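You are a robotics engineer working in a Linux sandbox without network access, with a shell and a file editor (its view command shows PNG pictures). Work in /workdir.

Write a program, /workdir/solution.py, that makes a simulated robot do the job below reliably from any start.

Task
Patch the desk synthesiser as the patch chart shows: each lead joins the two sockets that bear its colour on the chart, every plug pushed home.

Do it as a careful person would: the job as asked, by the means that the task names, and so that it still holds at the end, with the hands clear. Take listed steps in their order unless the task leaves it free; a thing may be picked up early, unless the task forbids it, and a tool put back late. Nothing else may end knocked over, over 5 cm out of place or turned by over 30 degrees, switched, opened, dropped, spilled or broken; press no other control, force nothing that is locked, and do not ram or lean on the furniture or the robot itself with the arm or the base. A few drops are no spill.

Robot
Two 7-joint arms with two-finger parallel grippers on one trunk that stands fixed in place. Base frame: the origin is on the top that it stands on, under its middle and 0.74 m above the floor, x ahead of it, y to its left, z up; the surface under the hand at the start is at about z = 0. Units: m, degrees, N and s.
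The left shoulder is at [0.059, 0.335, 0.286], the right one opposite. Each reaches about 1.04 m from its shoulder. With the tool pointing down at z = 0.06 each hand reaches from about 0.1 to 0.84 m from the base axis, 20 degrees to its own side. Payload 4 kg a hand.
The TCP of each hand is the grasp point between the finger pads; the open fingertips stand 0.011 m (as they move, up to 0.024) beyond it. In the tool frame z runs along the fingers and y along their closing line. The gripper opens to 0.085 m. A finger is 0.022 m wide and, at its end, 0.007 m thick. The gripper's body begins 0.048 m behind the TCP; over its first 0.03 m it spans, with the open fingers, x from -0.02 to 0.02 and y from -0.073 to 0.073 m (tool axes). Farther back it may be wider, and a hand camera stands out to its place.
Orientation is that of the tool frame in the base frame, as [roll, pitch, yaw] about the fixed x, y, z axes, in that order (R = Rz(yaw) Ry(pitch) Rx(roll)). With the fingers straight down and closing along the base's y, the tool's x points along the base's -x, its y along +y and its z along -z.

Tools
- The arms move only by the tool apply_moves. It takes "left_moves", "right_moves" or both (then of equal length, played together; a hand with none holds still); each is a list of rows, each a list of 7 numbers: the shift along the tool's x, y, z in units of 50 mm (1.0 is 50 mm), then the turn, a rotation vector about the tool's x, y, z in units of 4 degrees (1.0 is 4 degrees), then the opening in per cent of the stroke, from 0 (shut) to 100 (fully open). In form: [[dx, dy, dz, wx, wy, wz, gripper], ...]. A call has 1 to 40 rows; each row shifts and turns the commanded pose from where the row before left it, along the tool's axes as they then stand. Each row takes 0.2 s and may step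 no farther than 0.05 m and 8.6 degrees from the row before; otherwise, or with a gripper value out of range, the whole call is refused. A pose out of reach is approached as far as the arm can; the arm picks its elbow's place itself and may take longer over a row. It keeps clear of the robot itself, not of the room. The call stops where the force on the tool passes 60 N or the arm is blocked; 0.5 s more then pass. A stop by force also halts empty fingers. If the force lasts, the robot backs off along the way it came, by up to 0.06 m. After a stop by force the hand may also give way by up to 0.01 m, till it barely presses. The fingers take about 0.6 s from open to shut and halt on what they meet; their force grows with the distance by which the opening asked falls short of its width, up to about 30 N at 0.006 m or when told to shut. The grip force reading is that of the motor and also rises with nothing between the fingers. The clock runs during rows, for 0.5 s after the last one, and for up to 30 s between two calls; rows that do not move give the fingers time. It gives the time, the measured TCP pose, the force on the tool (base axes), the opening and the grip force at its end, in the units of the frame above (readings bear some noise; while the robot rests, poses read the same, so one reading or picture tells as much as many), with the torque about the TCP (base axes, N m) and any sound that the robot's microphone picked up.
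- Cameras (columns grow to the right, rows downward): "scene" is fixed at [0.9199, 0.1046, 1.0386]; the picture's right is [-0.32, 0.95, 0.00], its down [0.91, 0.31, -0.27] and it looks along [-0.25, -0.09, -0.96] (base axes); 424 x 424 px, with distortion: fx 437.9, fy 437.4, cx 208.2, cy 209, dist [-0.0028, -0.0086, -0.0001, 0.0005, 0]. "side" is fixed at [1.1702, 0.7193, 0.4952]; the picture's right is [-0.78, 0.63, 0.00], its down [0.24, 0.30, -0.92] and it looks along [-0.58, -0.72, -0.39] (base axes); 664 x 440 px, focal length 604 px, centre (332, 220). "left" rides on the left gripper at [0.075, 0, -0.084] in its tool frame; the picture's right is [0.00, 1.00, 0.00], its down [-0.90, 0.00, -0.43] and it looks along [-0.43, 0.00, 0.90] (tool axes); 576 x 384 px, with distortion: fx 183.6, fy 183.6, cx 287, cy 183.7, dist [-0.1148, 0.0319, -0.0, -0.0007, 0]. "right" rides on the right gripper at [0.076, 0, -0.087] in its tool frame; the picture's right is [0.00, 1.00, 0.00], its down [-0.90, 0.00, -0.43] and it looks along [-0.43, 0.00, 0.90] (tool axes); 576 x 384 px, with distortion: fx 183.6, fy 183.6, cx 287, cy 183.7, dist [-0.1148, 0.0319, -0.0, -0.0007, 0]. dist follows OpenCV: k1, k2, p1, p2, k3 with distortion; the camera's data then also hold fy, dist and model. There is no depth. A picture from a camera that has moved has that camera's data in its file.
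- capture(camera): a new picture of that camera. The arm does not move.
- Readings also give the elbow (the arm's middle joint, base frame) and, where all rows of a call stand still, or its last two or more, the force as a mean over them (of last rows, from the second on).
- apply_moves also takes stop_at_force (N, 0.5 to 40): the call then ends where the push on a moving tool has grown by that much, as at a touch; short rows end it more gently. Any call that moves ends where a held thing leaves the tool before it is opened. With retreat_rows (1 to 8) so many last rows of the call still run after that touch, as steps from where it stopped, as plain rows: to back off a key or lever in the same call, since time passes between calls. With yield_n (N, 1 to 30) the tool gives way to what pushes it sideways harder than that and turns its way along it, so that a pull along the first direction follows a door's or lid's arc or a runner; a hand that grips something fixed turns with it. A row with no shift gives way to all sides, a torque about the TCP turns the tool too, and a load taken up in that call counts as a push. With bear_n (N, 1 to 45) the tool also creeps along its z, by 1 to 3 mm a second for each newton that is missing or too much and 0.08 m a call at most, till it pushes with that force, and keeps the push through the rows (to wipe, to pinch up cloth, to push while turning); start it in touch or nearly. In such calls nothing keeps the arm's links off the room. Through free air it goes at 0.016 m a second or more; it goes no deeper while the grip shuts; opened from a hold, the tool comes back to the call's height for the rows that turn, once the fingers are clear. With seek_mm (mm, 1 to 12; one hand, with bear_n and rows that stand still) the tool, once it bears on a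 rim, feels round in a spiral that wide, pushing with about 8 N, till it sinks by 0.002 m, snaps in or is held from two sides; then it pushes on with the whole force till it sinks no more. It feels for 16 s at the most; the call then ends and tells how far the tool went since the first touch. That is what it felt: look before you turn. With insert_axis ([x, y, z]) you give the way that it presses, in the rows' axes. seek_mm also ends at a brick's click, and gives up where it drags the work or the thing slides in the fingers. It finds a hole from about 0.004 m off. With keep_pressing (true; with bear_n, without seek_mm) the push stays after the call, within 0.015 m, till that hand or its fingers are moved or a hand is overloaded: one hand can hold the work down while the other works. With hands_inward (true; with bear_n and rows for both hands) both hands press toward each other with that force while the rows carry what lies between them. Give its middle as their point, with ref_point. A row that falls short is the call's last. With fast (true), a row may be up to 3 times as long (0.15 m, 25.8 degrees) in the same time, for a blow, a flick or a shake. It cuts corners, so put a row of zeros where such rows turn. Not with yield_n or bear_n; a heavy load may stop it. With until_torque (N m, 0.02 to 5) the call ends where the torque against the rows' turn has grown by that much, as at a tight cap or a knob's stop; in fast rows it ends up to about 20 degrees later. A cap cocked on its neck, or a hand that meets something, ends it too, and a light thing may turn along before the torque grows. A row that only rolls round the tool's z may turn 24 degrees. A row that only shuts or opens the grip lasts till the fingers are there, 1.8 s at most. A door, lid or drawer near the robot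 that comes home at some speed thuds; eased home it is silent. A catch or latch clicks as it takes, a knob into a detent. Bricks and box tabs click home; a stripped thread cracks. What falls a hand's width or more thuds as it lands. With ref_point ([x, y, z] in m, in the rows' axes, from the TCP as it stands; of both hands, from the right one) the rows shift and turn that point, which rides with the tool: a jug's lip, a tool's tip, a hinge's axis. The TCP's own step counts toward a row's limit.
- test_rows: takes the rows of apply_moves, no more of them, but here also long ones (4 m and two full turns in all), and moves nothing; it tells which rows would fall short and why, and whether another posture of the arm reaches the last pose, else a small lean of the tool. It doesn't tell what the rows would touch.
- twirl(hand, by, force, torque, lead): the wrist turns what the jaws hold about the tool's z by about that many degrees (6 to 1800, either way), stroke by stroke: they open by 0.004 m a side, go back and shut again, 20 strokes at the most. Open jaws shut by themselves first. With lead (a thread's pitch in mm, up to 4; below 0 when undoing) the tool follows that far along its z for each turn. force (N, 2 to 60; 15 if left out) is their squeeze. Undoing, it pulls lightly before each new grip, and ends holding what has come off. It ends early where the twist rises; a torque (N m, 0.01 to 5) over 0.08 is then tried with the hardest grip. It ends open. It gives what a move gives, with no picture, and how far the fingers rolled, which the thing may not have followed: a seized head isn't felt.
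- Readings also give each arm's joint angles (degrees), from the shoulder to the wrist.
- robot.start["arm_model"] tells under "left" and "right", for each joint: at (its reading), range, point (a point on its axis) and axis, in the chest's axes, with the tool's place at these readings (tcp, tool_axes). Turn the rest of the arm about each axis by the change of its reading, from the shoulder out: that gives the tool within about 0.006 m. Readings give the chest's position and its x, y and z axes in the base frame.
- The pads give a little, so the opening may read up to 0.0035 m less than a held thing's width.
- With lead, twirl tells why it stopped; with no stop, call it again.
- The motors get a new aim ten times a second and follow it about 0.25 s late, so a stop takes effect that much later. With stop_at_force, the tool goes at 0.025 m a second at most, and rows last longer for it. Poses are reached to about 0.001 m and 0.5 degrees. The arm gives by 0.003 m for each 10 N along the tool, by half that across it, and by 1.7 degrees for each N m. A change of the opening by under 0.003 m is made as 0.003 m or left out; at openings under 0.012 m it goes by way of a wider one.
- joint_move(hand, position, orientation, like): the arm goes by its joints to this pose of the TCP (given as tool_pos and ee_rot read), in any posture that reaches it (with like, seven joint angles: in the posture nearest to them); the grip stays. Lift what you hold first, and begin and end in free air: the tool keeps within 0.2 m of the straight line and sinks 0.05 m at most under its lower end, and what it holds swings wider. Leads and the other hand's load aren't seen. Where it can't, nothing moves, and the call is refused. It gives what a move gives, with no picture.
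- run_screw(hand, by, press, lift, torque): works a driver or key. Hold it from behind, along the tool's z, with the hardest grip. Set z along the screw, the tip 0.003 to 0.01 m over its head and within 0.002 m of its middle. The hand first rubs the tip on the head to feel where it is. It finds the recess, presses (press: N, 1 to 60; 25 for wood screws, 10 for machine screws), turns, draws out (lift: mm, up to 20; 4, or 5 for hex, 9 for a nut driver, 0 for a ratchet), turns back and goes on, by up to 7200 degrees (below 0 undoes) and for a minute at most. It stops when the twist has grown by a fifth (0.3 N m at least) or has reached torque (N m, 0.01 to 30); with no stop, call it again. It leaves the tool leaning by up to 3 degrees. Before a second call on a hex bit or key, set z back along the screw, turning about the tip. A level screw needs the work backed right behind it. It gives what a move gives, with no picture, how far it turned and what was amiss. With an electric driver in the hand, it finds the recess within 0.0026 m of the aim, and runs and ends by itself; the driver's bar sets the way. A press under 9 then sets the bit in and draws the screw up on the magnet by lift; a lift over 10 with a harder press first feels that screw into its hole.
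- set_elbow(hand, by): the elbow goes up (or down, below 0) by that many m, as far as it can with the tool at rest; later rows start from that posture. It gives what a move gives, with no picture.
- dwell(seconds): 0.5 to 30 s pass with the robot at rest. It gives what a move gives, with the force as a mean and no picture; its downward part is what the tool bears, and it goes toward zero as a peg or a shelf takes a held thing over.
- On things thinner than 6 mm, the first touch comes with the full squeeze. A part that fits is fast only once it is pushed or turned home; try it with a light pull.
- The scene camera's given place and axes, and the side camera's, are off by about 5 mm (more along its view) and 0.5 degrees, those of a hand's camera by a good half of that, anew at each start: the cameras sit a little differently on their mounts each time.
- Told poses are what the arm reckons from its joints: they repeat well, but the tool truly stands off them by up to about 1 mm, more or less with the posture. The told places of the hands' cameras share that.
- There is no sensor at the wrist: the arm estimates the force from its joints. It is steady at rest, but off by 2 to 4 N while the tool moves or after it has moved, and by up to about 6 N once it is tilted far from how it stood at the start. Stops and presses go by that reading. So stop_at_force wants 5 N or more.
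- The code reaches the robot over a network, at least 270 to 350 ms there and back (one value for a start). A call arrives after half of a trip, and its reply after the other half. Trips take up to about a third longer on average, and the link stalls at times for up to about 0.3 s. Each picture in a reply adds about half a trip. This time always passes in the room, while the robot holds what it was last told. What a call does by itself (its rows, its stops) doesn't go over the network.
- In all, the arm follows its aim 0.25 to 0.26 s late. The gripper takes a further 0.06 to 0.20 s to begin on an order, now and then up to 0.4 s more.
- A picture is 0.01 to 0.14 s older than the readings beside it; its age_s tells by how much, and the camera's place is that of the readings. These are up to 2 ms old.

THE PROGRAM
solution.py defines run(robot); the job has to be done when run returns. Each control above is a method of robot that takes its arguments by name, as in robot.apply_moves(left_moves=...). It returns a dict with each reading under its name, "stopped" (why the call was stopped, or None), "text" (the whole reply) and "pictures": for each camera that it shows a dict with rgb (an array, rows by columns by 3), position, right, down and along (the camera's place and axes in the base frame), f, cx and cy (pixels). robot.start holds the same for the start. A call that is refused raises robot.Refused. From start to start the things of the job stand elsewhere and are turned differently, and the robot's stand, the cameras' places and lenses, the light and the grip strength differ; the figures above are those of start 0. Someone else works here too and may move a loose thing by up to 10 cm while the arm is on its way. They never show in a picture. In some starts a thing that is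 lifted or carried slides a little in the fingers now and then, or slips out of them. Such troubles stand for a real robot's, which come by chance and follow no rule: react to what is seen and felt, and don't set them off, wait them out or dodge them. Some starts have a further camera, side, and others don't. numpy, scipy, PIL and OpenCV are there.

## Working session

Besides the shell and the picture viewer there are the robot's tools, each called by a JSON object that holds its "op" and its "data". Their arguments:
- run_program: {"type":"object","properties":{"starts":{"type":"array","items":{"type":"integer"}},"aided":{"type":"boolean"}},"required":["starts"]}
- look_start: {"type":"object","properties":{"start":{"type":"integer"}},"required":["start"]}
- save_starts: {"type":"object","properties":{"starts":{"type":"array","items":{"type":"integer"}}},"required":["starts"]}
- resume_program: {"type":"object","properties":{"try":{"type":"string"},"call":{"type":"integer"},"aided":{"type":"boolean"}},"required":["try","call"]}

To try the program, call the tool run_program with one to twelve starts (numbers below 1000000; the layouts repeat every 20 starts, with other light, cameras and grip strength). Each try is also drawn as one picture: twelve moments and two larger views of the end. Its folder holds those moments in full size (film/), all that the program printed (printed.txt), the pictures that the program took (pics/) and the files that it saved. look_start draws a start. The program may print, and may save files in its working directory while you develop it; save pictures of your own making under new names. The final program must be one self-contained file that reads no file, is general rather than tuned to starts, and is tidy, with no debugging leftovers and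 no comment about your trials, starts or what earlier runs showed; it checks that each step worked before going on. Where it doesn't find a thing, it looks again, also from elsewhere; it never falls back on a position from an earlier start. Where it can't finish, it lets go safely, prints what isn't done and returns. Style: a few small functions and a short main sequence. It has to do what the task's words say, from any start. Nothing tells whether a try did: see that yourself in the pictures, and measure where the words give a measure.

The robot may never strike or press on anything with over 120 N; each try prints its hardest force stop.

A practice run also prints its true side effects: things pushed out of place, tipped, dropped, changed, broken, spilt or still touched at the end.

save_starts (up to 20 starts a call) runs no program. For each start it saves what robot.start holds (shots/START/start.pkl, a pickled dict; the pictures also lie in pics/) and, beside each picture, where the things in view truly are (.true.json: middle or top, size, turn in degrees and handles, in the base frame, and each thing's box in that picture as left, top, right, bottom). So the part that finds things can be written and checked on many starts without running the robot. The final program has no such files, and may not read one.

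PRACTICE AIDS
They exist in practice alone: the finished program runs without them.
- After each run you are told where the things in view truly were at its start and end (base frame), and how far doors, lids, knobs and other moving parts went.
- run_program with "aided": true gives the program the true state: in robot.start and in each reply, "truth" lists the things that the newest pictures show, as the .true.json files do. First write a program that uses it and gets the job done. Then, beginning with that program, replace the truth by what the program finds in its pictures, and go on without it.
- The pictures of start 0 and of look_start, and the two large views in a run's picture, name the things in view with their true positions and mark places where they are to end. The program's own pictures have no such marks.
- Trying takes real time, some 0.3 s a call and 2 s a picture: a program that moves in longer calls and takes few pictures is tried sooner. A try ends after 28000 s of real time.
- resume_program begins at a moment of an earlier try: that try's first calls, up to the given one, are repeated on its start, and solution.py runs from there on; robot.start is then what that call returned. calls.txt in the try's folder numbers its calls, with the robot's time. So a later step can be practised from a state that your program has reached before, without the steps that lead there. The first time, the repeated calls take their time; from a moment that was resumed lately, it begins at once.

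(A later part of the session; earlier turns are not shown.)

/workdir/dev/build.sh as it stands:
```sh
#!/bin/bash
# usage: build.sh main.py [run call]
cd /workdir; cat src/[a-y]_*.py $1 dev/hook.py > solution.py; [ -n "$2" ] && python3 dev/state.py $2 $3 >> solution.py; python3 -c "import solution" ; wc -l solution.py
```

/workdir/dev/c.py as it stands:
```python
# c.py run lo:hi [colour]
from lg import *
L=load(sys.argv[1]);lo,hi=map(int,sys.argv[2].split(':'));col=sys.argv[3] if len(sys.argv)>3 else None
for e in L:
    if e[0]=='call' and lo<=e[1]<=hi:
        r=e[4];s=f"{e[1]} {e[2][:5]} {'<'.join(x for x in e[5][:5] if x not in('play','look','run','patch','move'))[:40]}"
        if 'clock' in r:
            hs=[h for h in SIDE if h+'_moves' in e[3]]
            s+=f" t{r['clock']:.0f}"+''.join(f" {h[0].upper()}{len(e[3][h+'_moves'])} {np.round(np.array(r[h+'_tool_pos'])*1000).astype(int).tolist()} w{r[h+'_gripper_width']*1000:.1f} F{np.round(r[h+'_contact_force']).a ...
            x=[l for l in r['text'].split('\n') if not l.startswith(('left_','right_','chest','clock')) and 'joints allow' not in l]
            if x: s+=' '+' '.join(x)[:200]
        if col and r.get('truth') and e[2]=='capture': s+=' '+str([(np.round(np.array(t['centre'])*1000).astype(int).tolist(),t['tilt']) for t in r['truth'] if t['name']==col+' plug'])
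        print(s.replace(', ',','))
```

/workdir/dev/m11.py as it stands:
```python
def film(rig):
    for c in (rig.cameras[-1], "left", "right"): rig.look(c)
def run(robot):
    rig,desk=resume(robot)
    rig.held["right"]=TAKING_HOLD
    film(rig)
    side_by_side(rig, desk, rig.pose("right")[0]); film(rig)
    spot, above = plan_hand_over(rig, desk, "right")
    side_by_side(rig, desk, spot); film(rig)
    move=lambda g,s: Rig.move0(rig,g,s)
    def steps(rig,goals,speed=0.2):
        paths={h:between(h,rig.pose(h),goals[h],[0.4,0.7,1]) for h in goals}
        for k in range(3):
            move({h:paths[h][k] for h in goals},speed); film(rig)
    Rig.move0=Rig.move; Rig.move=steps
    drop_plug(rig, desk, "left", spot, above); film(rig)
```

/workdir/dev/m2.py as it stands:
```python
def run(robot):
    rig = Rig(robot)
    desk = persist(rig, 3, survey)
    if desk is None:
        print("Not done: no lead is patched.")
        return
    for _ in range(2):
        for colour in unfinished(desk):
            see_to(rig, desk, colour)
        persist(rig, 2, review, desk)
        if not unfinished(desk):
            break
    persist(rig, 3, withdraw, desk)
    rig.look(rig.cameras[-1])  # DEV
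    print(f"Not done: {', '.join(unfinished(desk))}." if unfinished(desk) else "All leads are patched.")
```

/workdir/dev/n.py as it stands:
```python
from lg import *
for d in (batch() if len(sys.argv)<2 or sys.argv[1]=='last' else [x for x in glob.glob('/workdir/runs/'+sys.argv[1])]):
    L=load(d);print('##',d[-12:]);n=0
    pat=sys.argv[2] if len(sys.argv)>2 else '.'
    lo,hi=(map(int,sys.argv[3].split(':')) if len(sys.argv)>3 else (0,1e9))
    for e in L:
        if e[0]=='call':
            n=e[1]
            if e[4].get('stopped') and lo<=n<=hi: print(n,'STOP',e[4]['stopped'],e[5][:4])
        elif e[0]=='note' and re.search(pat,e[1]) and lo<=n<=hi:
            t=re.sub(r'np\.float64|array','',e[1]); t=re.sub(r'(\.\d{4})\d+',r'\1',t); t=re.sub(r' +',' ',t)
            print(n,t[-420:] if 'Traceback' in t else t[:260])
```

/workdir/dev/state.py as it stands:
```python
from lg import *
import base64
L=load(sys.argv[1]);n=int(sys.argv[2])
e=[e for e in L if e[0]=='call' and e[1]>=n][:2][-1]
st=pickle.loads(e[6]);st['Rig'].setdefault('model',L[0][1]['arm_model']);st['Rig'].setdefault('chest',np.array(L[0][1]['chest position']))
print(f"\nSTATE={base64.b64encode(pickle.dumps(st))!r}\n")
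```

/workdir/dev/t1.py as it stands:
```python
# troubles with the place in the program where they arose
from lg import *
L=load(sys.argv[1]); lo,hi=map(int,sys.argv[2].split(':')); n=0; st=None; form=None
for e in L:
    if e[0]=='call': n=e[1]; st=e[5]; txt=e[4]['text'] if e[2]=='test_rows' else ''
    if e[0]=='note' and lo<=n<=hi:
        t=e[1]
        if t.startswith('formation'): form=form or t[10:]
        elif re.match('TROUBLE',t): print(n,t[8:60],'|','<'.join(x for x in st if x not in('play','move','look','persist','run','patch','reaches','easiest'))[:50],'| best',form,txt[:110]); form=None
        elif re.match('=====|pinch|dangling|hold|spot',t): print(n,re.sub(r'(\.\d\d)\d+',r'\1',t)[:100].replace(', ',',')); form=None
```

```bash
cd /workdir && python3 dev/c.py 039_start335 246:330 none | cut -c1-190
```

```text
246 apply grip<close_on_plug<take_dangling<hand_ov t461 R1 [565,127,172] w9.6 F[2,-4,-2]
247 test_ reaches<easiest<take_up<side_by_side<han
248 apply glide<take_up<side_by_side t464 L8 [590,216,270] w9.6 F[0,0,0] R8 [590,86,270] w9.6 F[3,-2,-1]
249 set_e trim<glide<take_up<side_by_side t466
250 test_ reaches<easiest<take_up<side_by_side<let
251 apply glide<take_up<side_by_side t468 L4 [590,216,270] w9.6 F[0,0,-1] R4 [590,85,270] w9.6 F[2,-1,0]
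252 test_ reaches<easiest<take_up<side_by_side<let
253 apply glide<take_up<side_by_side t472 L12 [467,24,270] w9.6 F[0,0,-1] R12 [465,-107,271] w9.6 F[1,0,0]
254 set_e trim<glide<take_up<side_by_side t473
255 apply glide<take_up<side_by_side t477 L13 [342,-169,269] w9.6 F[0,0,-1] R13 [342,-298,271] w9.6 F[3,0,-2]
256 test_ reaches<easiest<take_up<drop_plug<let_da
257 apply glide<take_up<drop_plug t480 L10 [305,-194,211] w9.6 F[0,0,-2] R10 [219,-256,384] w9.6 F[2,-1,-2]
258 set_e trim<glide<take_up<drop_plug t482
259 apply grip<drop_plug<let_dangle<hand_over t483 L1 [305,-195,211] w43.2 F[0,0,-1]
260 apply glide<drop_plug<let_dangle t485 L4 [326,-138,230] w43.2 F[-1,0,-2]
261 dwell wait<drop_plug<let_dangle<hand_over<take t489
262 apply glide<find_dangling<hand_over t496 L30 [350,-132,249] w43.2 F[-2,-1,0]
263 set_e trim<glide<find_dangling<hand_over t497
264 captu find_dangling<hand_over<take_both
265 apply glide<find_dangling<hand_over t500 L5 [247,-179,240] w43.2 F[-2,-2,1]
266 captu find_dangling<hand_over<take_both
267 test_ reaches<easiest<take_dangling<hand_over<
268 apply glide<take_dangling<hand_over t504 L7 [260,-169,176] w43.2 F[-2,-2,1]
269 captu take_dangling<hand_over<take_both
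270 test_ reaches<easiest<take_up<take_dangling<ha
271 apply glide<take_up<take_dangling t507 L5 [275,-196,176] w43.2 F[-3,-1,-1]
272 apply grip<close_on_plug<take_dangling<hand_ov t508 L1 [275,-196,175] w9.6 F[-2,-2,-1]
273 test_ reaches<easiest<take_up<side_by_side<han
274 apply glide<take_up<side_by_side t511 L8 [330,-172,255] w9.6 F[-2,-1,0] R8 [321,-292,289] w9.6 F[1,1,-1]
275 set_e trim<glide<take_up<side_by_side t513
276 apply glide<take_up<side_by_side t515 L4 [342,-168,270] w9.6 F[-2,0,0] R4 [342,-298,270] w9.6 F[0,0,1]
277 test_ reaches<easiest<take_up<side_by_side
278 apply glide<take_up<side_by_side t517 L6 [408,-90,269] w9.6 F[-4,-2,0] R6 [408,-221,270] w9.6 F[2,0,-1]
279 test_ reaches<easiest<take_up<inspect
280 apply glide<take_up<inspect t520 L4 [416,-93,265] w9.6 F[-2,-1,0] R4 [400,-212,262] w9.6 F[2,-1,0]
281 apply glide<take_up<inspect t521 L4 [425,-96,260] w9.6 F[-3,-1,0] R4 [393,-202,253] w9.6 F[2,0,1]
282 set_e trim<glide<take_up<inspect t523
283 apply glide<take_up<inspect t525 L4 [437,-101,252] w0.0 F[-2,-2,-1] R4 [382,-189,242] w9.6 F[4,-2,-1] heard: thud stopped in row 4 (left hand): the held thing left the tool; the commande
284 apply grip<let_go<back_off<persist t526 L1 [437,-102,252] w26.0 F[-2,-2,-1]
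285 apply feel_to<let_go<back_off<persist<see_to t531 L20 [424,-89,283] w26.0 F[-2,-2,0]
286 apply glide<travel<park t538 L30 [479,500,341] w42.9 F[-1,-1,-1]
287 apply feel_to<lift_clear<travel<carry<let_dang t543 R20 [381,-189,270] w9.6 F[1,1,-1]
288 set_e trim<feel_to<lift_clear<travel<carry t545
289 apply glide<travel<carry t548 R8 [381,-189,410] w9.6 F[1,0,-2]
290 apply glide<travel<carry t550 R7 [353,-79,463] w9.1 F[2,-1,-2]
291 apply glide<travel<let_dangle t557 L32 [488,46,328] w42.9 F[-2,-1,-1]
292 set_e trim<glide<travel<let_dangle t559
293 apply glide<find_dangling<hand_over t560 L4 [484,46,330] w42.9 F[-1,-1,0]
294 captu find_dangling<hand_over<take_both
295 apply glide<find_dangling<hand_over t563 L5 [382,-1,318] w42.9 F[-2,-1,1]
296 set_e trim<glide<find_dangling<hand_over t564
297 captu find_dangling<hand_over<take_both
298 test_ reaches<easiest<take_dangling<hand_over<
299 apply glide<take_dangling<hand_over t568 L4 [376,-9,295] w42.9 F[-2,-1,0]
300 apply glide<take_dangling<hand_over t570 L7 [364,-27,243] w42.9 F[-3,-2,1]
301 set_e trim<glide<take_dangling<hand_over t573
302 captu take_dangling<hand_over<take_both
303 test_ reaches<easiest<take_up<take_dangling<ha
304 apply glide<take_up<take_dangling t576 L5 [391,-38,245] w42.9 F[-3,0,0]
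305 apply grip<close_on_plug<take_dangling<hand_ov t578 L1 [391,-38,245] w9.6 F[-2,-1,0]
306 test_ reaches<easiest<take_up<side_by_side<han
307 apply glide<take_up<side_by_side t582 L12 [426,10,270] w9.6 F[-2,-1,1] R12 [426,-120,270] w9.1 F[0,0,-1]
308 set_e trim<glide<take_up<side_by_side t584
309 set_e trim<glide<take_up<side_by_side t585
310 test_ reaches<easiest<take_up<side_by_side
311 apply glide<take_up<side_by_side t587 L6 [417,-37,270] w0.0 F[-3,-1,0] R6 [417,-167,270] w9.1 F[3,0,-1] heard: thud stopped in row 4 (left hand): the held thing left the tool; the comman
312 apply grip<let_go<back_off<persist t589 L1 [417,-37,270] w26.0 F[-2,-2,0]
313 apply feel_to<let_go<back_off<persist<see_to t594 L20 [401,-28,299] w26.0 F[-4,-1,0]
314 apply glide<travel<park t600 L28 [481,500,342] w42.9 F[-1,0,-1]
315 set_e trim<glide<travel<park t602
316 apply glide<travel<carry t604 R8 [417,-168,410] w9.1 F[1,-2,-4]
317 set_e trim<glide<travel<carry t606
318 apply glide<travel<carry t608 R4 [388,-127,434] w9.1 F[2,-1,-1]
319 set_e trim<glide<travel<carry t609
320 apply glide<travel<carry t611 R4 [353,-78,463] w9.1 F[1,0,-2]
321 set_e trim<glide<travel<carry t612
322 apply glide<travel<let_dangle t618 L23 [484,179,332] w42.9 F[-2,-1,0]
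323 set_e trim<glide<travel<let_dangle t620
324 apply glide<travel<let_dangle t622 L10 [484,46,330] w42.9 F[-1,0,0]
325 apply glide<find_dangling<hand_over t624 L4 [485,46,330] w42.9 F[-1,0,0]
326 captu find_dangling<hand_over<take_both
327 apply glide<find_dangling<hand_over t627 L5 [382,0,318] w42.9 F[-2,-1,0]
328 set_e trim<glide<find_dangling<hand_over t628
329 captu find_dangling<hand_over<take_both
330 test_ reaches<easiest<take_dangling<hand_over<
```

```bash
cd /workdir && dev/build.sh dev/m11.py 039_start315 388
```

```text
1731 solution.py
```

{"op": "resume_program", "data": {"try": "runs/039_start315", "call": 388}}

```text
start 315: the program ran to its end; ended at 765 s after 47 calls; force stops 0; side effects: patch orange a is still touched; picture: runs/044_start315/film.png
truly, at the start (base frame, m): red patch lead middle [0.124, -0.19, 0.002]; red plug middle [0.215, -0.185, 0.005], turned 115.0 degrees; red plug middle [0.202, -0.142, 0.005], turned 108.0 degrees; yellow patch lead middle [0.753, 0.055, 0.002]; yellow plug middle [0.689, -0.011, 0.005], turned 130.0 degrees; yellow plug middle [0.666, 0.027, 0.005], turned 126.0 degrees; blue patch lead middle [0.217, -0.269, 0.002]; blue plug middle [0.296, -0.224, 0.005], turned -51.0 degrees; blue plug middle [0.265, -0.192, 0.005], turned 137.0 degrees; green patch lead middle [0.569, 0.256, 0.002]; green plug middle [0.55, 0.167, 0.005], turned 156.0 degrees; green plug middle [0.51, 0.186, 0.005], turned -110.0 degrees; orange patch lead middle [0.252, -0.365, 0.002]; orange plug middle [0.327, -0.314, 0.005], turned 142.0 degrees; orange plug middle [0.295, -0.285, 0.005], turned 140.0 degrees; purple patch lead middle [0.678, 0.173, 0.002]
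truly, at the end (base frame, m): red patch lead middle [0.45, -0.199, 0.13]; red plug middle [0.441, -0.152, 0.063], turned -131.0 degrees; red plug middle [0.401, -0.189, 0.063], turned -18.0 degrees; yellow patch lead middle [0.753, 0.055, 0.002]; yellow plug middle [0.689, -0.011, 0.005], turned 130.0 degrees; yellow plug middle [0.666, 0.027, 0.005], turned 126.0 degrees; blue patch lead middle [0.217, -0.269, 0.002]; blue plug middle [0.296, -0.224, 0.005], turned -51.0 degrees; blue plug middle [0.265, -0.192, 0.005], turned 137.0 degrees; green patch lead middle [0.569, 0.256, 0.002]; green plug middle [0.55, 0.167, 0.005], turned 156.0 degrees; green plug middle [0.51, 0.186, 0.005], turned -110.0 degrees; orange patch lead middle [0.413, -0.048, 0.392]; orange plug middle [0.359, -0.077, 0.44], turned 96.0 degrees; orange plug middle [0.411, -0.058, 0.25], turned 165.0 degrees; purple patch lead middle [0.56, -0.052, 0.087]
```

```bash
cd /workdir && python3 dev/c.py 044_start315 0:200 none | cut -c1-170; cat dev/p.py | head -30
```

```text
1 dwell wait<resume<<module> t722
2 captu film<<module>
3 captu film<<module>
4 captu film<<module>
5 test_ reaches<easiest<take_up<side_by_side
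6 apply glide<take_up<side_by_side t726 L8 [588,200,270] w9.6 F[-1,1,-1] R8 [587,70,271] w9.2 F[2,1,2]
7 captu film<<module>
8 captu film<<module>
9 captu film<<module>
10 test_ reaches<easiest<take_up<side_by_side
11 apply glide<take_up<side_by_side t732 L11 [459,50,270] w9.6 F[1,1,-1] R11 [460,-81,270] w9.2 F[1,0,0]
12 set_e trim<glide<take_up<side_by_side t734
13 set_e trim<glide<take_up<side_by_side t736
14 apply glide<take_up<side_by_side t738 L4 [426,10,270] w9.6 F[0,1,-1] R4 [426,-120,270] w9.2 F[1,1,2]
15 captu film<<module>
16 captu film<<module>
17 captu film<<module>
18 test_ reaches<easiest<take_up<drop_plug
19 apply glide<<lambda><steps t741 L5 [424,0,278] w9.6 F[1,1,-1] R5 [396,-104,348] w9.2 F[0,-1,-1]
20 captu film<steps<take_up<drop_plug
21 captu film<steps<take_up<drop_plug
22 captu film<steps<take_up<drop_plug
23 apply glide<<lambda><steps t744 L4 [421,-8,285] w9.6 F[0,1,-2] R4 [375,-91,405] w9.2 F[1,-2,0]
24 captu film<steps<take_up<drop_plug
25 captu film<steps<take_up<drop_plug
26 captu film<steps<take_up<drop_plug
27 apply glide<<lambda><steps t748 L4 [420,-15,291] w9.6 F[0,1,0] R4 [353,-79,463] w9.2 F[-1,-1,0]
28 captu film<steps<take_up<drop_plug
29 captu film<steps<take_up<drop_plug
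30 captu film<steps<take_up<drop_plug
31 apply grip<drop_plug t750 L1 [420,-15,291] w42.8 F[0,1,0]
32 apply glide<<lambda><steps t752 L4 [415,8,298] w42.8 F[-1,0,-1]
33 captu film<steps<drop_plug
34 captu film<steps<drop_plug
35 captu film<steps<drop_plug
36 apply glide<<lambda><steps t755 L4 [412,26,303] w42.8 F[0,0,-1]
37 captu film<steps<drop_plug
38 captu film<steps<drop_plug
39 captu film<steps<drop_plug
40 apply glide<<lambda><steps t758 L4 [409,44,310] w42.8 F[-1,2,-2]
41 captu film<steps<drop_plug
42 captu film<steps<drop_plug
43 captu film<steps<drop_plug
44 dwell wait<drop_plug<<module> t764
45 captu film<<module>
46 captu film<<module>
47 captu film<<module>
# p.py run "calls" cols scale [crop]
from lg import *
ims=[]
for spec in sys.argv[1].split(';'):
    d,sel=spec.split(':');C=caps(load(d));sel=eval(sel)
    for c in C:
        if c['n'] in sel:
            im=pic(c['e'])[1]['rgb'][...,::-1].copy()
            if c['cam']=='side': im=im[56:,88:]
            if len(sys.argv)>4: y0,y1,x0,x1=eval(sys.argv[4]);im=im[y0:y1,x0:x1].copy()
            cv2.putText(im,f"{c['n']}{c['cam'][0]}",(2,12),0,0.45,(255,0,255));ims.append(im)
cv2.imwrite('view/a.png',mont(ims,int(sys.argv[2]),float(sys.argv[3])))
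```

```bash
cd /workdir && python3 dev/p.py "044_start315:[7,8,9,15,16,17,24,25,26,28,29,30,37,38,39,45,46,47]" 3 0.75
```

```text
(no output)
```

View /workdir/view/a.png

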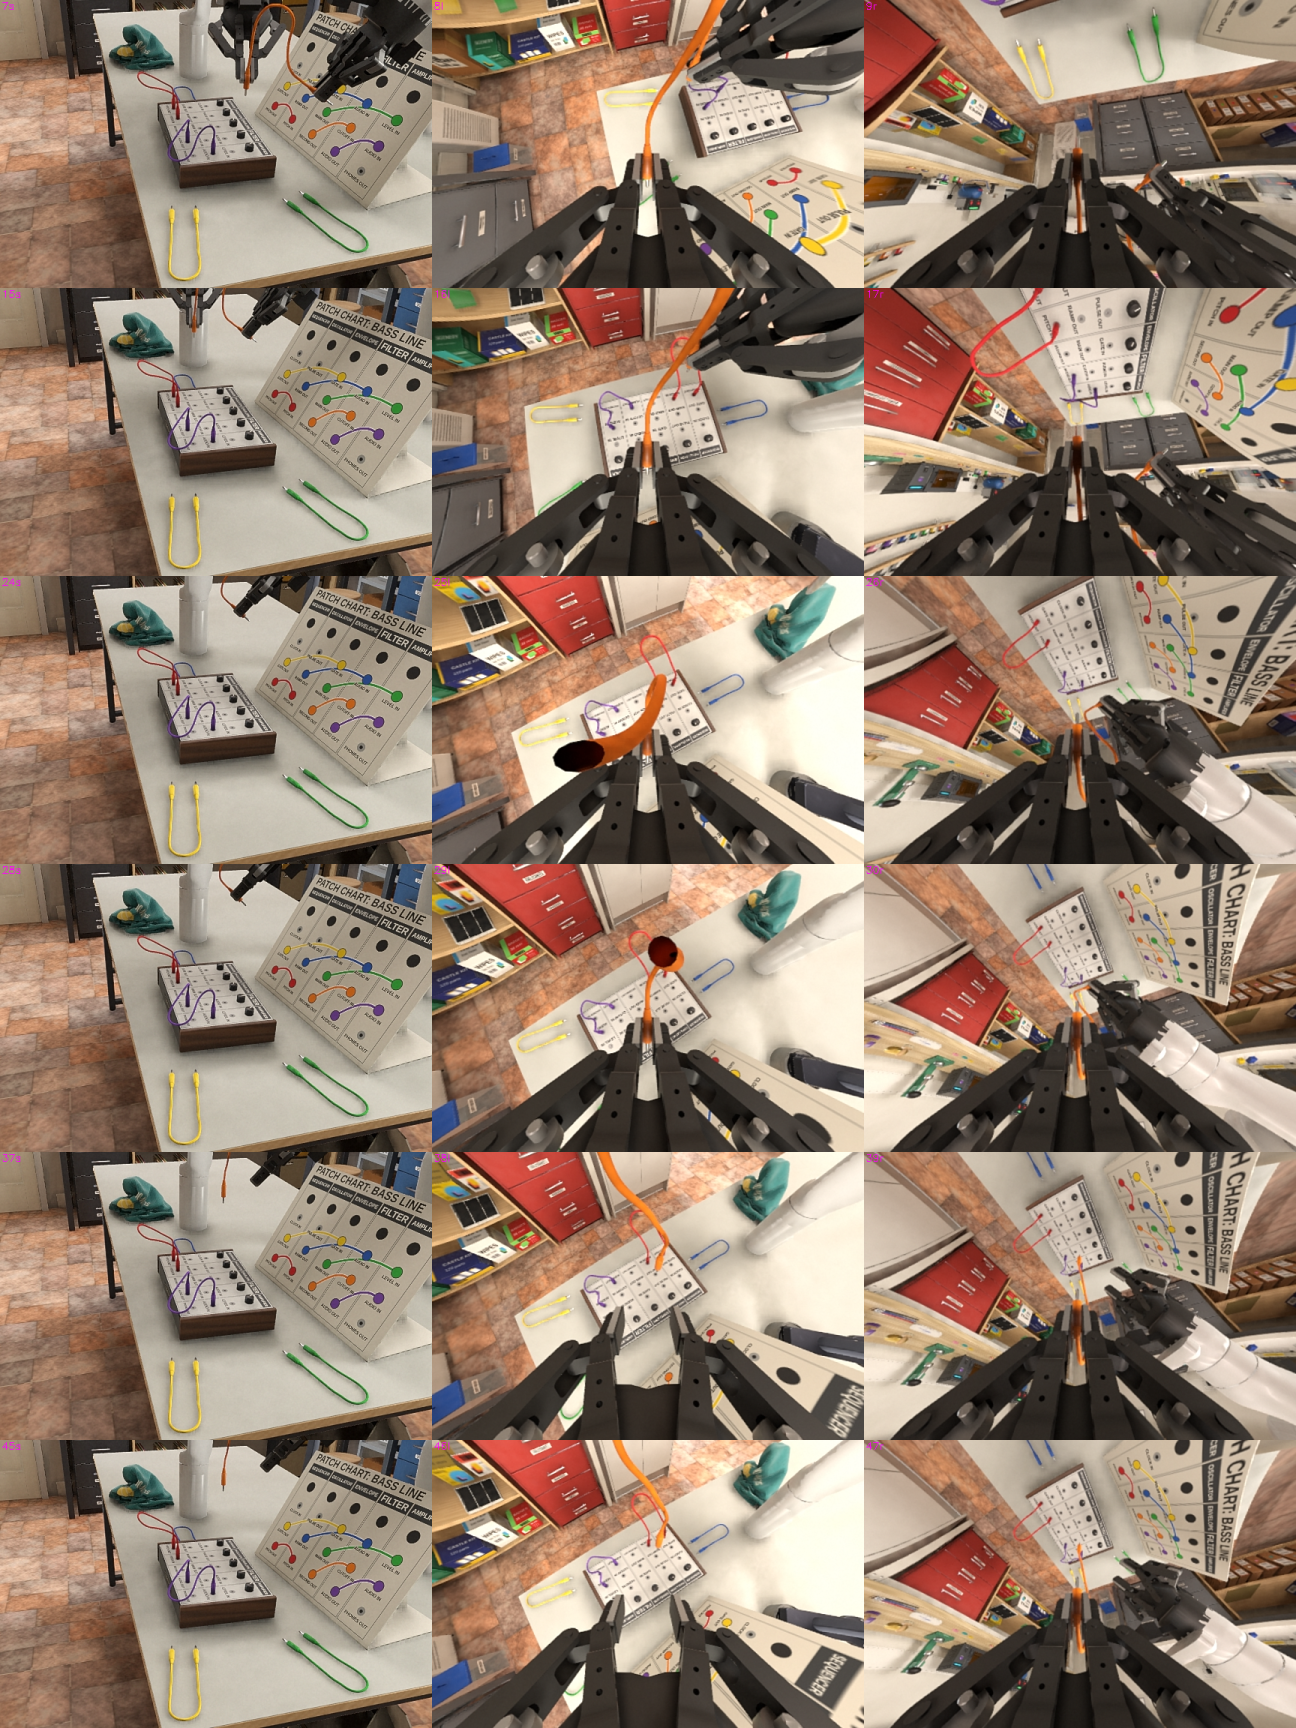

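```bash
cd /workdir && cp -r src src_v10 && dev/build.sh dev/m2.py
```

```text
1729 solution.py
```

{"op": "run_program", "data": {"starts": [355,375,395,103,104,105]}}

```text
start 355: the program ran to its end; ended at 1889 s after 1013 calls; force stops 0; side effects: none; picture: runs/045_start355/film.png
truly, at the start (base frame, m): red patch lead middle [0.124, -0.19, 0.002]; red plug middle [0.215, -0.185, 0.005], turned 115.0 degrees; red plug middle [0.202, -0.142, 0.005], turned 108.0 degrees; yellow patch lead middle [0.753, 0.055, 0.002]; yellow plug middle [0.689, -0.011, 0.005], turned 130.0 degrees; yellow plug middle [0.666, 0.027, 0.005], turned 126.0 degrees; blue patch lead middle [0.217, -0.269, 0.002]; blue plug middle [0.296, -0.224, 0.005], turned -51.0 degrees; blue plug middle [0.265, -0.192, 0.005], turned 137.0 degrees; green patch lead middle [0.569, 0.256, 0.002]; green plug middle [0.55, 0.167, 0.005], turned 156.0 degrees; green plug middle [0.51, 0.186, 0.005], turned -110.0 degrees; orange patch lead middle [0.252, -0.365, 0.002]; orange plug middle [0.327, -0.314, 0.005], turned 142.0 degrees; orange plug middle [0.295, -0.285, 0.005], turned 140.0 degrees; purple patch lead middle [0.678, 0.173, 0.002]
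truly, at the end (base frame, m): red patch lead middle [0.438, -0.164, 0.145]; red plug middle [0.4, -0.189, 0.063], turned 73.0 degrees; red plug middle [0.441, -0.152, 0.063], turned 148.0 degrees; yellow patch lead middle [0.404, -0.115, 0.088]; yellow plug middle [0.373, -0.159, 0.063], turned -51.0 degrees; yellow plug middle [0.426, -0.054, 0.063], turned -110.0 degrees; blue patch lead middle [0.463, -0.077, 0.139]; blue plug middle [0.413, -0.122, 0.063], turned 81.0 degrees; blue plug middle [0.466, -0.017, 0.063], turned 136.0 degrees; green patch lead middle [0.516, -0.048, 0.124]; green plug middle [0.454, -0.084, 0.063], turned -93.0 degrees; green plug middle [0.507, 0.02, 0.063], turned 117.0 degrees; orange patch lead middle [0.523, -0.097, 0.127]; orange plug middle [0.482, -0.114, 0.063], turned 140.0 degrees; orange plug middle [0.494, -0.047, 0.063], turned 155.0 degrees; purple patch lead middle [0.556, -0.05, 0.085]
patch: the plug slipped in the left hand
patch: the plug slipped in the left hand
patch: the plug sits badly in the right hand
All leads are patched.

start 375: the program ran to its end; ended at 2855 s after 1359 calls; force stops 0; side effects: patch blue b is still touched; picture: runs/045_start375/film.png
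truly, at the start (base frame, m): red patch lead middle [0.124, -0.19, 0.002]; red plug middle [0.215, -0.185, 0.005], turned 115.0 degrees; red plug middle [0.202, -0.142, 0.005], turned 108.0 degrees; yellow patch lead middle [0.753, 0.055, 0.002]; yellow plug middle [0.689, -0.011, 0.005], turned 130.0 degrees; yellow plug middle [0.666, 0.027, 0.005], turned 126.0 degrees; blue patch lead middle [0.217, -0.269, 0.002]; blue plug middle [0.296, -0.224, 0.005], turned -51.0 degrees; blue plug middle [0.265, -0.192, 0.005], turned 137.0 degrees; green patch lead middle [0.569, 0.256, 0.002]; green plug middle [0.55, 0.167, 0.005], turned 156.0 degrees; green plug middle [0.51, 0.186, 0.005], turned -110.0 degrees; orange patch lead middle [0.252, -0.365, 0.002]; orange plug middle [0.327, -0.314, 0.005], turned 142.0 degrees; orange plug middle [0.295, -0.285, 0.005], turned 140.0 degrees; purple patch lead middle [0.678, 0.173, 0.002]
truly, at the end (base frame, m): red patch lead middle [0.24, -0.375, 0.013]; red plug middle [0.358, -0.417, 0.005], turned 37.0 degrees; red plug middle [0.227, -0.358, 0.005], turned 30.0 degrees; yellow patch lead middle [0.753, 0.055, 0.002]; yellow plug middle [0.689, -0.011, 0.005], turned 130.0 degrees; yellow plug middle [0.666, 0.027, 0.005], turned 126.0 degrees; blue patch lead middle [0.557, 0.103, 0.304]; blue plug middle [0.526, 0.091, 0.187], turned -29.0 degrees; blue plug middle [0.541, 0.147, 0.394], turned 46.0 degrees; green patch lead middle [0.481, -0.038, 0.144]; green plug middle [0.507, 0.02, 0.063], turned 121.0 degrees; green plug middle [0.454, -0.084, 0.063], turned -24.0 degrees; orange patch lead middle [0.513, -0.097, 0.137]; orange plug middle [0.481, -0.114, 0.063], turned 130.0 degrees; orange plug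 middle [0.494, -0.047, 0.063], turned 131.0 degrees; purple patch lead middle [0.561, -0.053, 0.089]
patch: the plug sits badly in the right hand
patch: the dangling plug was missed
patch: no way for the hands is clear
patch: no way for the hands is clear
patch: no way for the hands is clear
patch: no way for the hands is clear
patch: no way for the hands is clear
patch: the plug slipped in the right hand
patch: no way for the hands is clear
patch: no way for the hands is clear
patch: a hand did not get where it was sent
patch: no way for the hands is clear
patch: no way for the hands is clear
patch: no way for the hands is clear
patch: the plug slipped in the right hand
patch: the plug slipped in the left hand
patch: no way for the hands is clear
patch: the dangling plug was missed
patch: no way for the hands is clear
patch: the plug no longer stands in its socket
patch: a move was stopped: stopped in row 4 (left hand): the arm was blocked (upper arm on something outside); the commanded pose is now the measured one
patch: no way for the hands is clear
patch: no way for the hands is clear
patch: no way for the hands is clear
patch: no way for the hands is clear
patch: no way for the hands is clear
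                                      ^^^^^^^^^^^^^^^^^^^^^^^
KeyboardInterrupt

start 395: the program ran to its end; ended at 1908 s after 1021 calls; force stops 0; side effects: none; picture: runs/045_start395/film.png
truly, at the start (base frame, m): red patch lead middle [0.124, -0.19, 0.002]; red plug middle [0.215, -0.185, 0.005], turned 115.0 degrees; red plug middle [0.202, -0.143, 0.005], turned 108.0 degrees; yellow patch lead middle [0.753, 0.055, 0.002]; yellow plug middle [0.689, -0.011, 0.005], turned 130.0 degrees; yellow plug middle [0.666, 0.027, 0.005], turned 126.0 degrees; blue patch lead middle [0.217, -0.269, 0.002]; blue plug middle [0.296, -0.224, 0.005], turned -51.0 degrees; blue plug middle [0.265, -0.192, 0.005], turned 137.0 degrees; green patch lead middle [0.569, 0.256, 0.002]; green plug middle [0.55, 0.167, 0.005], turned 156.0 degrees; green plug middle [0.51, 0.186, 0.005], turned -110.0 degrees; orange patch lead middle [0.252, -0.365, 0.002]; orange plug middle [0.327, -0.314, 0.005], turned 142.0 degrees; orange plug middle [0.295, -0.285, 0.005], turned 140.0 degrees; purple patch lead middle [0.678, 0.173, 0.002]
truly, at the end (base frame, m): red patch lead middle [0.437, -0.137, 0.078]; red plug middle [0.401, -0.189, 0.063], turned 127.0 degrees; red plug middle [0.441, -0.152, 0.064], turned 137.0 degrees; yellow patch lead middle [0.405, -0.125, 0.09]; yellow plug middle [0.373, -0.159, 0.063], turned -114.0 degrees; yellow plug middle [0.426, -0.054, 0.063], turned -61.0 degrees; blue patch lead middle [0.459, -0.075, 0.141]; blue plug middle [0.413, -0.122, 0.063], turned 83.0 degrees; blue plug middle [0.466, -0.017, 0.063], turned 130.0 degrees; green patch lead middle [0.516, -0.048, 0.124]; green plug middle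 [0.454, -0.084, 0.063], turned -97.0 degrees; green plug middle [0.507, 0.02, 0.063], turned 122.0 degrees; orange patch lead middle [0.523, -0.096, 0.127]; orange plug middle [0.482, -0.115, 0.063], turned 149.0 degrees; orange plug middle [0.494, -0.047, 0.063], turned 153.0 degrees; purple patch lead middle [0.562, -0.052, 0.089]
patch: the plug sits badly in the right hand
All leads are patched.

start 103: the program ran to its end; ended at 1427 s after 718 calls; force stops 0; side effects: none; picture: runs/045_start103/film.png
truly, at the start (base frame, m): red patch lead middle [0.488, -0.327, 0.002]; red plug middle [0.491, -0.236, 0.005], turned -160.0 degrees; red plug middle [0.448, -0.245, 0.005], turned -167.0 degrees; yellow patch lead middle [0.637, 0.313, 0.002]; yellow plug middle [0.675, 0.23, 0.005], turned -161.0 degrees; yellow plug middle [0.632, 0.222, 0.005], turned -166.0 degrees; blue patch lead middle [0.588, -0.272, 0.002]; blue plug middle [0.578, -0.182, 0.005], turned 15.0 degrees; blue plug middle [0.537, -0.197, 0.005], turned -156.0 degrees; green patch lead middle [0.46, 0.298, 0.002]; green plug middle [0.461, 0.207, 0.005], turned 169.0 degrees; green plug middle [0.418, 0.216, 0.005], turned -97.0 degrees; orange patch lead middle [0.672, -0.316, 0.002]; orange plug middle [0.68, -0.225, 0.005], turned -168.0 degrees; orange plug middle [0.637, -0.232, 0.005], turned -170.0 degrees; purple patch lead middle [0.556, 0.35, 0.002]
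truly, at the end (base frame, m): red patch lead middle [0.66, -0.059, 0.147]; red plug middle [0.651, -0.096, 0.063], turned 38.0 degrees; red plug middle [0.651, -0.041, 0.063], turned 141.0 degrees; yellow patch lead middle [0.596, -0.044, 0.146]; yellow plug middle [0.568, 0.013, 0.063], turned 158.0 degrees; yellow plug middle [0.61, -0.096, 0.063], turned 20.0 degrees; blue patch lead middle [0.626, 0.018, 0.123]; blue plug middle [0.568, 0.068, 0.063], turned -124.0 degrees; blue plug middle [0.609, -0.041, 0.063], turned 31.0 degrees; green patch lead middle [0.622, 0.08, 0.128]; green plug middle [0.609, 0.014, 0.063], turned -47.0 degrees; green plug middle [0.567, 0.123, 0.063], turned 133.0 degrees; orange patch lead middle [0.672, 0.053, 0.116]; orange plug middle [0.609, 0.069, 0.063], turned -115.0 degrees; orange plug middle [0.65, 0.014, 0.063], turned 29.0 degrees; purple patch lead middle [0.644, 0.102, 0.147]
All leads are patched.

start 104: the program ran to its end; ended at 1617 s after 808 calls; force stops 0; side effects: none; picture: runs/045_start104/film.png
truly, at the start (base frame, m): red patch lead middle [0.455, -0.296, 0.002]; red plug middle [0.484, -0.209, 0.005], turned -176.0 degrees; red plug middle [0.44, -0.206, 0.005], turned 176.0 degrees; yellow patch lead middle [0.634, 0.328, 0.002]; yellow plug middle [0.677, 0.247, 0.005], turned -158.0 degrees; yellow plug middle [0.634, 0.236, 0.005], turned -162.0 degrees; blue patch lead middle [0.525, -0.315, 0.002]; blue plug middle [0.577, -0.24, 0.005], turned -26.0 degrees; blue plug middle [0.536, -0.224, 0.005], turned 163.0 degrees; green patch lead middle [0.418, 0.295, 0.002]; green plug middle [0.459, 0.214, 0.005], turned -165.0 degrees; green plug middle [0.416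, 0.204, 0.005], turned -71.0 degrees; orange patch lead middle [0.717, -0.281, 0.002]; orange plug middle [0.687, -0.195, 0.005], turned 17.0 degrees; orange plug middle [0.65, -0.219, 0.005], turned -146.0 degrees; purple patch lead middle [0.521, 0.331, 0.002]
truly, at the end (base frame, m): red patch lead middle [0.635, -0.052, 0.147]; red plug middle [0.626, -0.089, 0.063], turned 38.0 degrees; red plug middle [0.623, -0.034, 0.063], turned 131.0 degrees; yellow patch lead middle [0.571, -0.038, 0.144]; yellow plug middle [0.538, 0.016, 0.063], turned 168.0 degrees; yellow plug middle [0.586, -0.091, 0.063], turned 28.0 degrees; blue patch lead middle [0.564, 0.025, 0.144]; blue plug middle [0.582, -0.036, 0.063], turned 37.0 degrees; blue plug middle [0.535, 0.071, 0.063], turned 177.0 degrees; green patch lead middle [0.561, 0.071, 0.145]; green plug middle [0.531, 0.126, 0.063], turned -171.0 degrees; green plug middle [0.579, 0.019, 0.063], turned 35.0 degrees; orange patch lead middle [0.625, 0.057, 0.082]; orange plug middle [0.576, 0.073, 0.063], turned -108.0 degrees; orange plug middle [0.62, 0.021, 0.063], turned -121.0 degrees; purple patch lead middle [0.597, 0.095, 0.15]
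patch: the plug slipped in the right hand
patch: the plug slipped in the right hand
patch: the plug slipped in the right hand
All leads are patched.

start 105: the program ran to its end; ended at 1559 s after 796 calls; force stops 0; side effects: none; picture: runs/045_start105/film.png
truly, at the start (base frame, m): red patch lead middle [0.465, -0.176, 0.002]; red plug middle [0.48, -0.086, 0.005], turned -167.0 degrees; red plug middle [0.436, -0.089, 0.005], turned -174.0 degrees; yellow patch lead middle [0.62, 0.422, 0.002]; yellow plug middle [0.644, 0.334, 0.005], turned -171.0 degrees; yellow plug middle [0.6, 0.333, 0.005], turned -175.0 degrees; blue patch lead middle [0.587, -0.216, 0.002]; blue plug middle [0.58, -0.125, 0.005], turned 13.0 degrees; blue plug middle [0.538, -0.139, 0.005], turned -158.0 degrees; green patch lead middle [0.368, 0.365, 0.002]; green plug middle [0.373, 0.274, 0.005], turned 172.0 degrees; green plug middle [0.33, 0.282, 0.005], turned -94.0 degrees; orange patch lead middle [0.669, -0.215, 0.002]; orange plug middle [0.676, -0.124, 0.005], turned -167.0 degrees; orange plug middle [0.633, -0.131, 0.005], turned -169.0 degrees; purple patch lead middle [0.552, 0.418, 0.002]
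truly, at the end (base frame, m): red patch lead middle [0.646, 0.042, 0.147]; red plug middle [0.635, 0.006, 0.063], turned 28.0 degrees; red plug middle [0.632, 0.061, 0.063], turned 148.0 degrees; yellow patch lead middle [0.603, 0.07, 0.13]; yellow plug middle [0.594, 0.004, 0.063], turned -42.0 degrees; yellow plug middle [0.547, 0.111, 0.063], turned -177.0 degrees; blue patch lead middle [0.581, 0.126, 0.14]; blue plug middle [0.591, 0.059, 0.063], turned 26.0 degrees; blue plug middle [0.544, 0.166, 0.063], turned -142.0 degrees; green patch lead middle [0.602, 0.187, 0.115]; green plug middle [0.588, 0.114, 0.063], turned -38.0 degrees; green plug middle [0.541, 0.221, 0.063], turned -175.0 degrees; orange patch lead middle [0.649, 0.16, 0.114]; orange plug middle [0.585, 0.168, 0.063], turned -94.0 degrees; orange plug middle [0.629, 0.116, 0.063], turned 33.0 degrees; purple patch lead middle [0.641, 0.222, 0.117]
patch: the plug sits badly in the left hand
All leads are patched.
```

```bash
cd /workdir; python3 dev/t1.py 045_start375 0:1400 | grep -v "hold \|dangling 0" | cut -c1-170
```

```text
62 ===== purple 106.6
71 pinch purple left [0.59,0.13,0.00] [-0.75,-0.65,0.00] [19] 90 0 -0.00
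77 spot left 0.74 (8,2)
95 spot right 1.2 (3,0)
196 ===== red 337.7
227 pinch red left [0.21,-0.18,0.00] [0.95,0.29,-0.00] [23] -90 0 0.00
233 spot left 0.74 (8,0)
256 spot right 1.2 (3,0)
320 patch the plug sits badly in the right hand 580.5 | measure_hold<inspect<see_to | best None 
320 spot left 0.75 (9,0)
358 patch the dangling plug was missed 644.9 | glide<take_dangling<hand_over<take_both | best 1.05 5 8 
361 spot left 0.79 (8,0)
377 patch no way for the hands is clear 690.4 | find_dangling<hand_over<take_both<see_to | best 10.85 22 120 
377 spot left 0.81 (9,1)
398 patch no way for the hands is clear 736.1 | find_dangling<hand_over<take_both<see_to | best 38.4 6 8 
401 spot left 0.81 (9,1)
420 patch no way for the hands is clear 789.6 | find_dangling<hand_over<take_both<see_to | best 55.44 0 8 
423 spot left 0.81 (9,1)
434 patch no way for the hands is clear 831.0 | find_dangling<hand_over<take_both<see_to | best 14.13 30 120 
434 spot left 0.91 (8,1)
446 patch no way for the hands is clear 863.7 | find_dangling<hand_over<take_both<see_to | best 9.13 30 120 
466 ===== red 932.9
491 pinch red right [0.13,-0.16,0.00] [-0.93,0.35,-0.00] [21] 40 0 -0.00
497 patch the plug slipped in the right hand 988.1 | feel_to<lift_clear<pinch<pick_up<take_both | best None 
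538 pinch red left [0.13,-0.10,0.00] [0.17,0.98,0.00] [23] -90 0 0.00
544 spot left 0.74 (8,0)
553 patch no way for the hands is clear 1114.1 | find_dangling<hand_over<take_both<see_to | best 6.36 16 120 
553 spot left 0.74 (8,2)
566 patch no way for the hands is clear 1147.7 | find_dangling<hand_over<take_both<see_to | best 17.28 74 120 
566 spot left 0.75 (9,0)
594 patch a hand did not get where it was sent 1205.6 | glide<take_up<take_dangling<hand_over<take_both | best 2.44 1 8 
598 spot left 0.75 (9,0)
613 patch no way for the hands is clear 1254.9 | find_dangling<hand_over<take_both<see_to | best 6.47 16 120 
613 spot left 0.88 (9,3)
625 patch no way for the hands is clear 1288.3 | find_dangling<hand_over<take_both<see_to | best 5.97 48 120 
625 spot left 1.13 (1,0)
645 patch no way for the hands is clear 1334.8 | find_dangling<hand_over<take_both<see_to | best 9.99 1 8 
666 ===== orange 1407.2
682 pinch orange right [0.32,-0.31,0.00] [0.64,0.76,0.00] [19] 90 0 -0.00
688 spot right 1.22 (7,0)
708 spot left 0.75 (9,0)
804 ===== green 1655.2
820 pinch green left [0.55,0.16,0.00] [-0.43,-0.89,-0.00] [21] 40 0 0.00
826 spot left 0.75 (9,0)
915 ===== blue 1868.2
943 pinch blue left [0.26,-0.19,0.00] [0.71,0.69,-0.0] [16] -90 0 0.00
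949 spot left 0.74 (8,0)
970 spot right 1.2 (3,0)
1015 patch the plug slipped in the right hand 2056.8 | glide<take_up<inspect | best 0.23 8 320 
1015 spot left 0.75 (9,0)
1061 patch the plug slipped in the left hand 2146.0 | glide<take_up<side_by_side | best 0.35 1 8 
1064 spot right 1.2 (3,0)
1088 patch no way for the hands is clear 2200.9 | find_dangling<hand_over<take_both<see_to | best 4.38 6 8 
1088 spot right 1.2 (3,0)
1111 patch the dangling plug was missed 2259.9 | glide<take_dangling<hand_over<take_both | best 1.14 6 8 
1117 spot right 1.2 (7,0)
1137 patch no way for the hands is clear 2323.6 | find_dangling<hand_over<take_both<see_to | best 4.39 6 8 
1137 spot right 1.2 (7,0)
1206 patch the plug no longer stands in its socket 2459.4 | grip<close_on_plug<slide_in<plug_in | best 0.68 32 864 
1223 spot right 1.2 (7,0)
1246 patch a move was stopped: stopped in row 4 (left han | glide<take_dangling<hand_over<take_both | best 1.84 6 8 
1276 ===== blue 2647.9
1287 pinch blue left [0.59,0.15,0.00] [0.90,0.42,-0.00] [20] -90 0 0.00
1294 spot left 0.74 (8,0)
1306 patch no way for the hands is clear 2717.7 | find_dangling<hand_over<take_both<see_to | best 7.22 44 120 
1306 spot left 0.74 (8,2)
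1320 patch no way for the hands is clear 2752.6 | find_dangling<hand_over<take_both<see_to | best 7.65 64 120 
1320 spot left 0.75 (9,0)
1333 patch no way for the hands is clear 2786.0 | find_dangling<hand_over<take_both<see_to | best 5.62 46 120 
1333 spot left 0.80 (9,2)
1345 patch no way for the hands is clear 2818.9 | find_dangling<hand_over<take_both<see_to | best 6.95 62 120 
1345 spot left 1.13 (1,0)
```

```bash
cd /workdir && python3 dev/n.py 045_start375 'hold|dangling|take|turn|TROUBLE' 270:450 | cut -c1-170; python3 dev/p.py "045_start375:range(270,380)" 4 0.7
```

```text
## 045_start375
280 dangling 0.7949 [-0.003, -0.012, -0.03] [-0.2571, 0.4453, -0.8577]
280 take left [0.4227, -0.0677, 0.213] [-0.2675, 0.373, -0.8884]
280 turn kink
291 dangling 0.8807 [-0.024, -0.009, 0.012] [-0.0895, -0.155, -0.9838]
291 take left [0.4002, -0.0759, 0.2269] [-0.0516, -0.2217, -0.9737]
296 take left [0.4001, -0.0763, 0.2262] [-0.0461, -0.2427, -0.969]
320 hold right 0.5 [8, 6] [-13.6, 43.7, 44.0] [-9.6, 43.1, 52.5]
320 TROUBLE patch the plug sits badly in the right hand 580.5
340 dangling 0.703 [-0.063, 0.006, 0.006] [0.1653, 0.9376, -0.3058]
340 take right [0.4984, 0.1224, 0.1675] [-0.0204, 0.9313, -0.3636]
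340 turn kink
347 dangling 0.7418 [0.006, 0.024, -0.015] [-0.1115, 0.7754, -0.6216]
347 take right [0.5003, 0.1499, 0.1521] [-0.0889, 0.8683, -0.4881]
353 take right [0.497, 0.1522, 0.151] [-0.0931, 0.8415, -0.5323]
358 TROUBLE patch the dangling plug was missed 644.9
377 dangling 0.7122 [-0.057, 0.009, -0.054] [0.2725, 0.8388, -0.4713]
377 take right [0.5296, 0.1517, 0.1094] [0.6948, 0.691, -0.1995]
377 turn kink
377 TROUBLE patch no way for the hands is clear 690.4
390 dangling 0.7422 [-0.066, 0.018, -0.051] [0.2725, 0.8388, -0.4713]
390 take right [0.4959, 0.1416, 0.1088] [0.4348, 0.784, -0.4432]
390 turn kink
398 dangling 0.6899 [0.0, -0.003, 0.0] [0.3771, 0.8742, -0.3058]
398 take right [0.4914, 0.1287, 0.1134] [0.4064, 0.9128, -0.0411]
398 TROUBLE patch no way for the hands is clear 736.1
412 dangling 0.7416 [-0.069, 0.015, -0.051] [0.2725, 0.8388, -0.4713]
412 take right [0.4893, 0.1306, 0.113] [0.5849, 0.7703, -0.2538]
412 turn kink
420 dangling 0.656 [-0.006, -0.009, -0.003] [-0.476, -0.8245, -0.3058]
420 take right [0.483, 0.1215, 0.1113] [-0.4499, -0.866, -0.2183]
420 TROUBLE patch no way for the hands is clear 789.6
434 dangling 0.7722 [-0.072, 0.012, -0.048] [0.1653, 0.9376, -0.3058]
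434 take right [0.487, 0.1296, 0.1126] [0.3752, 0.9177, -0.1305]
434 turn kink
434 TROUBLE patch no way for the hands is clear 831.0
446 dangling 0.8039 [-0.072, 0.009, -0.048] [0.5685, 0.7637, -0.3058]
446 take right [0.5144, 0.1577, 0.1116] [0.727, 0.6807, -0.0902]
446 turn kink
446 TROUBLE patch no way for the hands is clear 863.7
```

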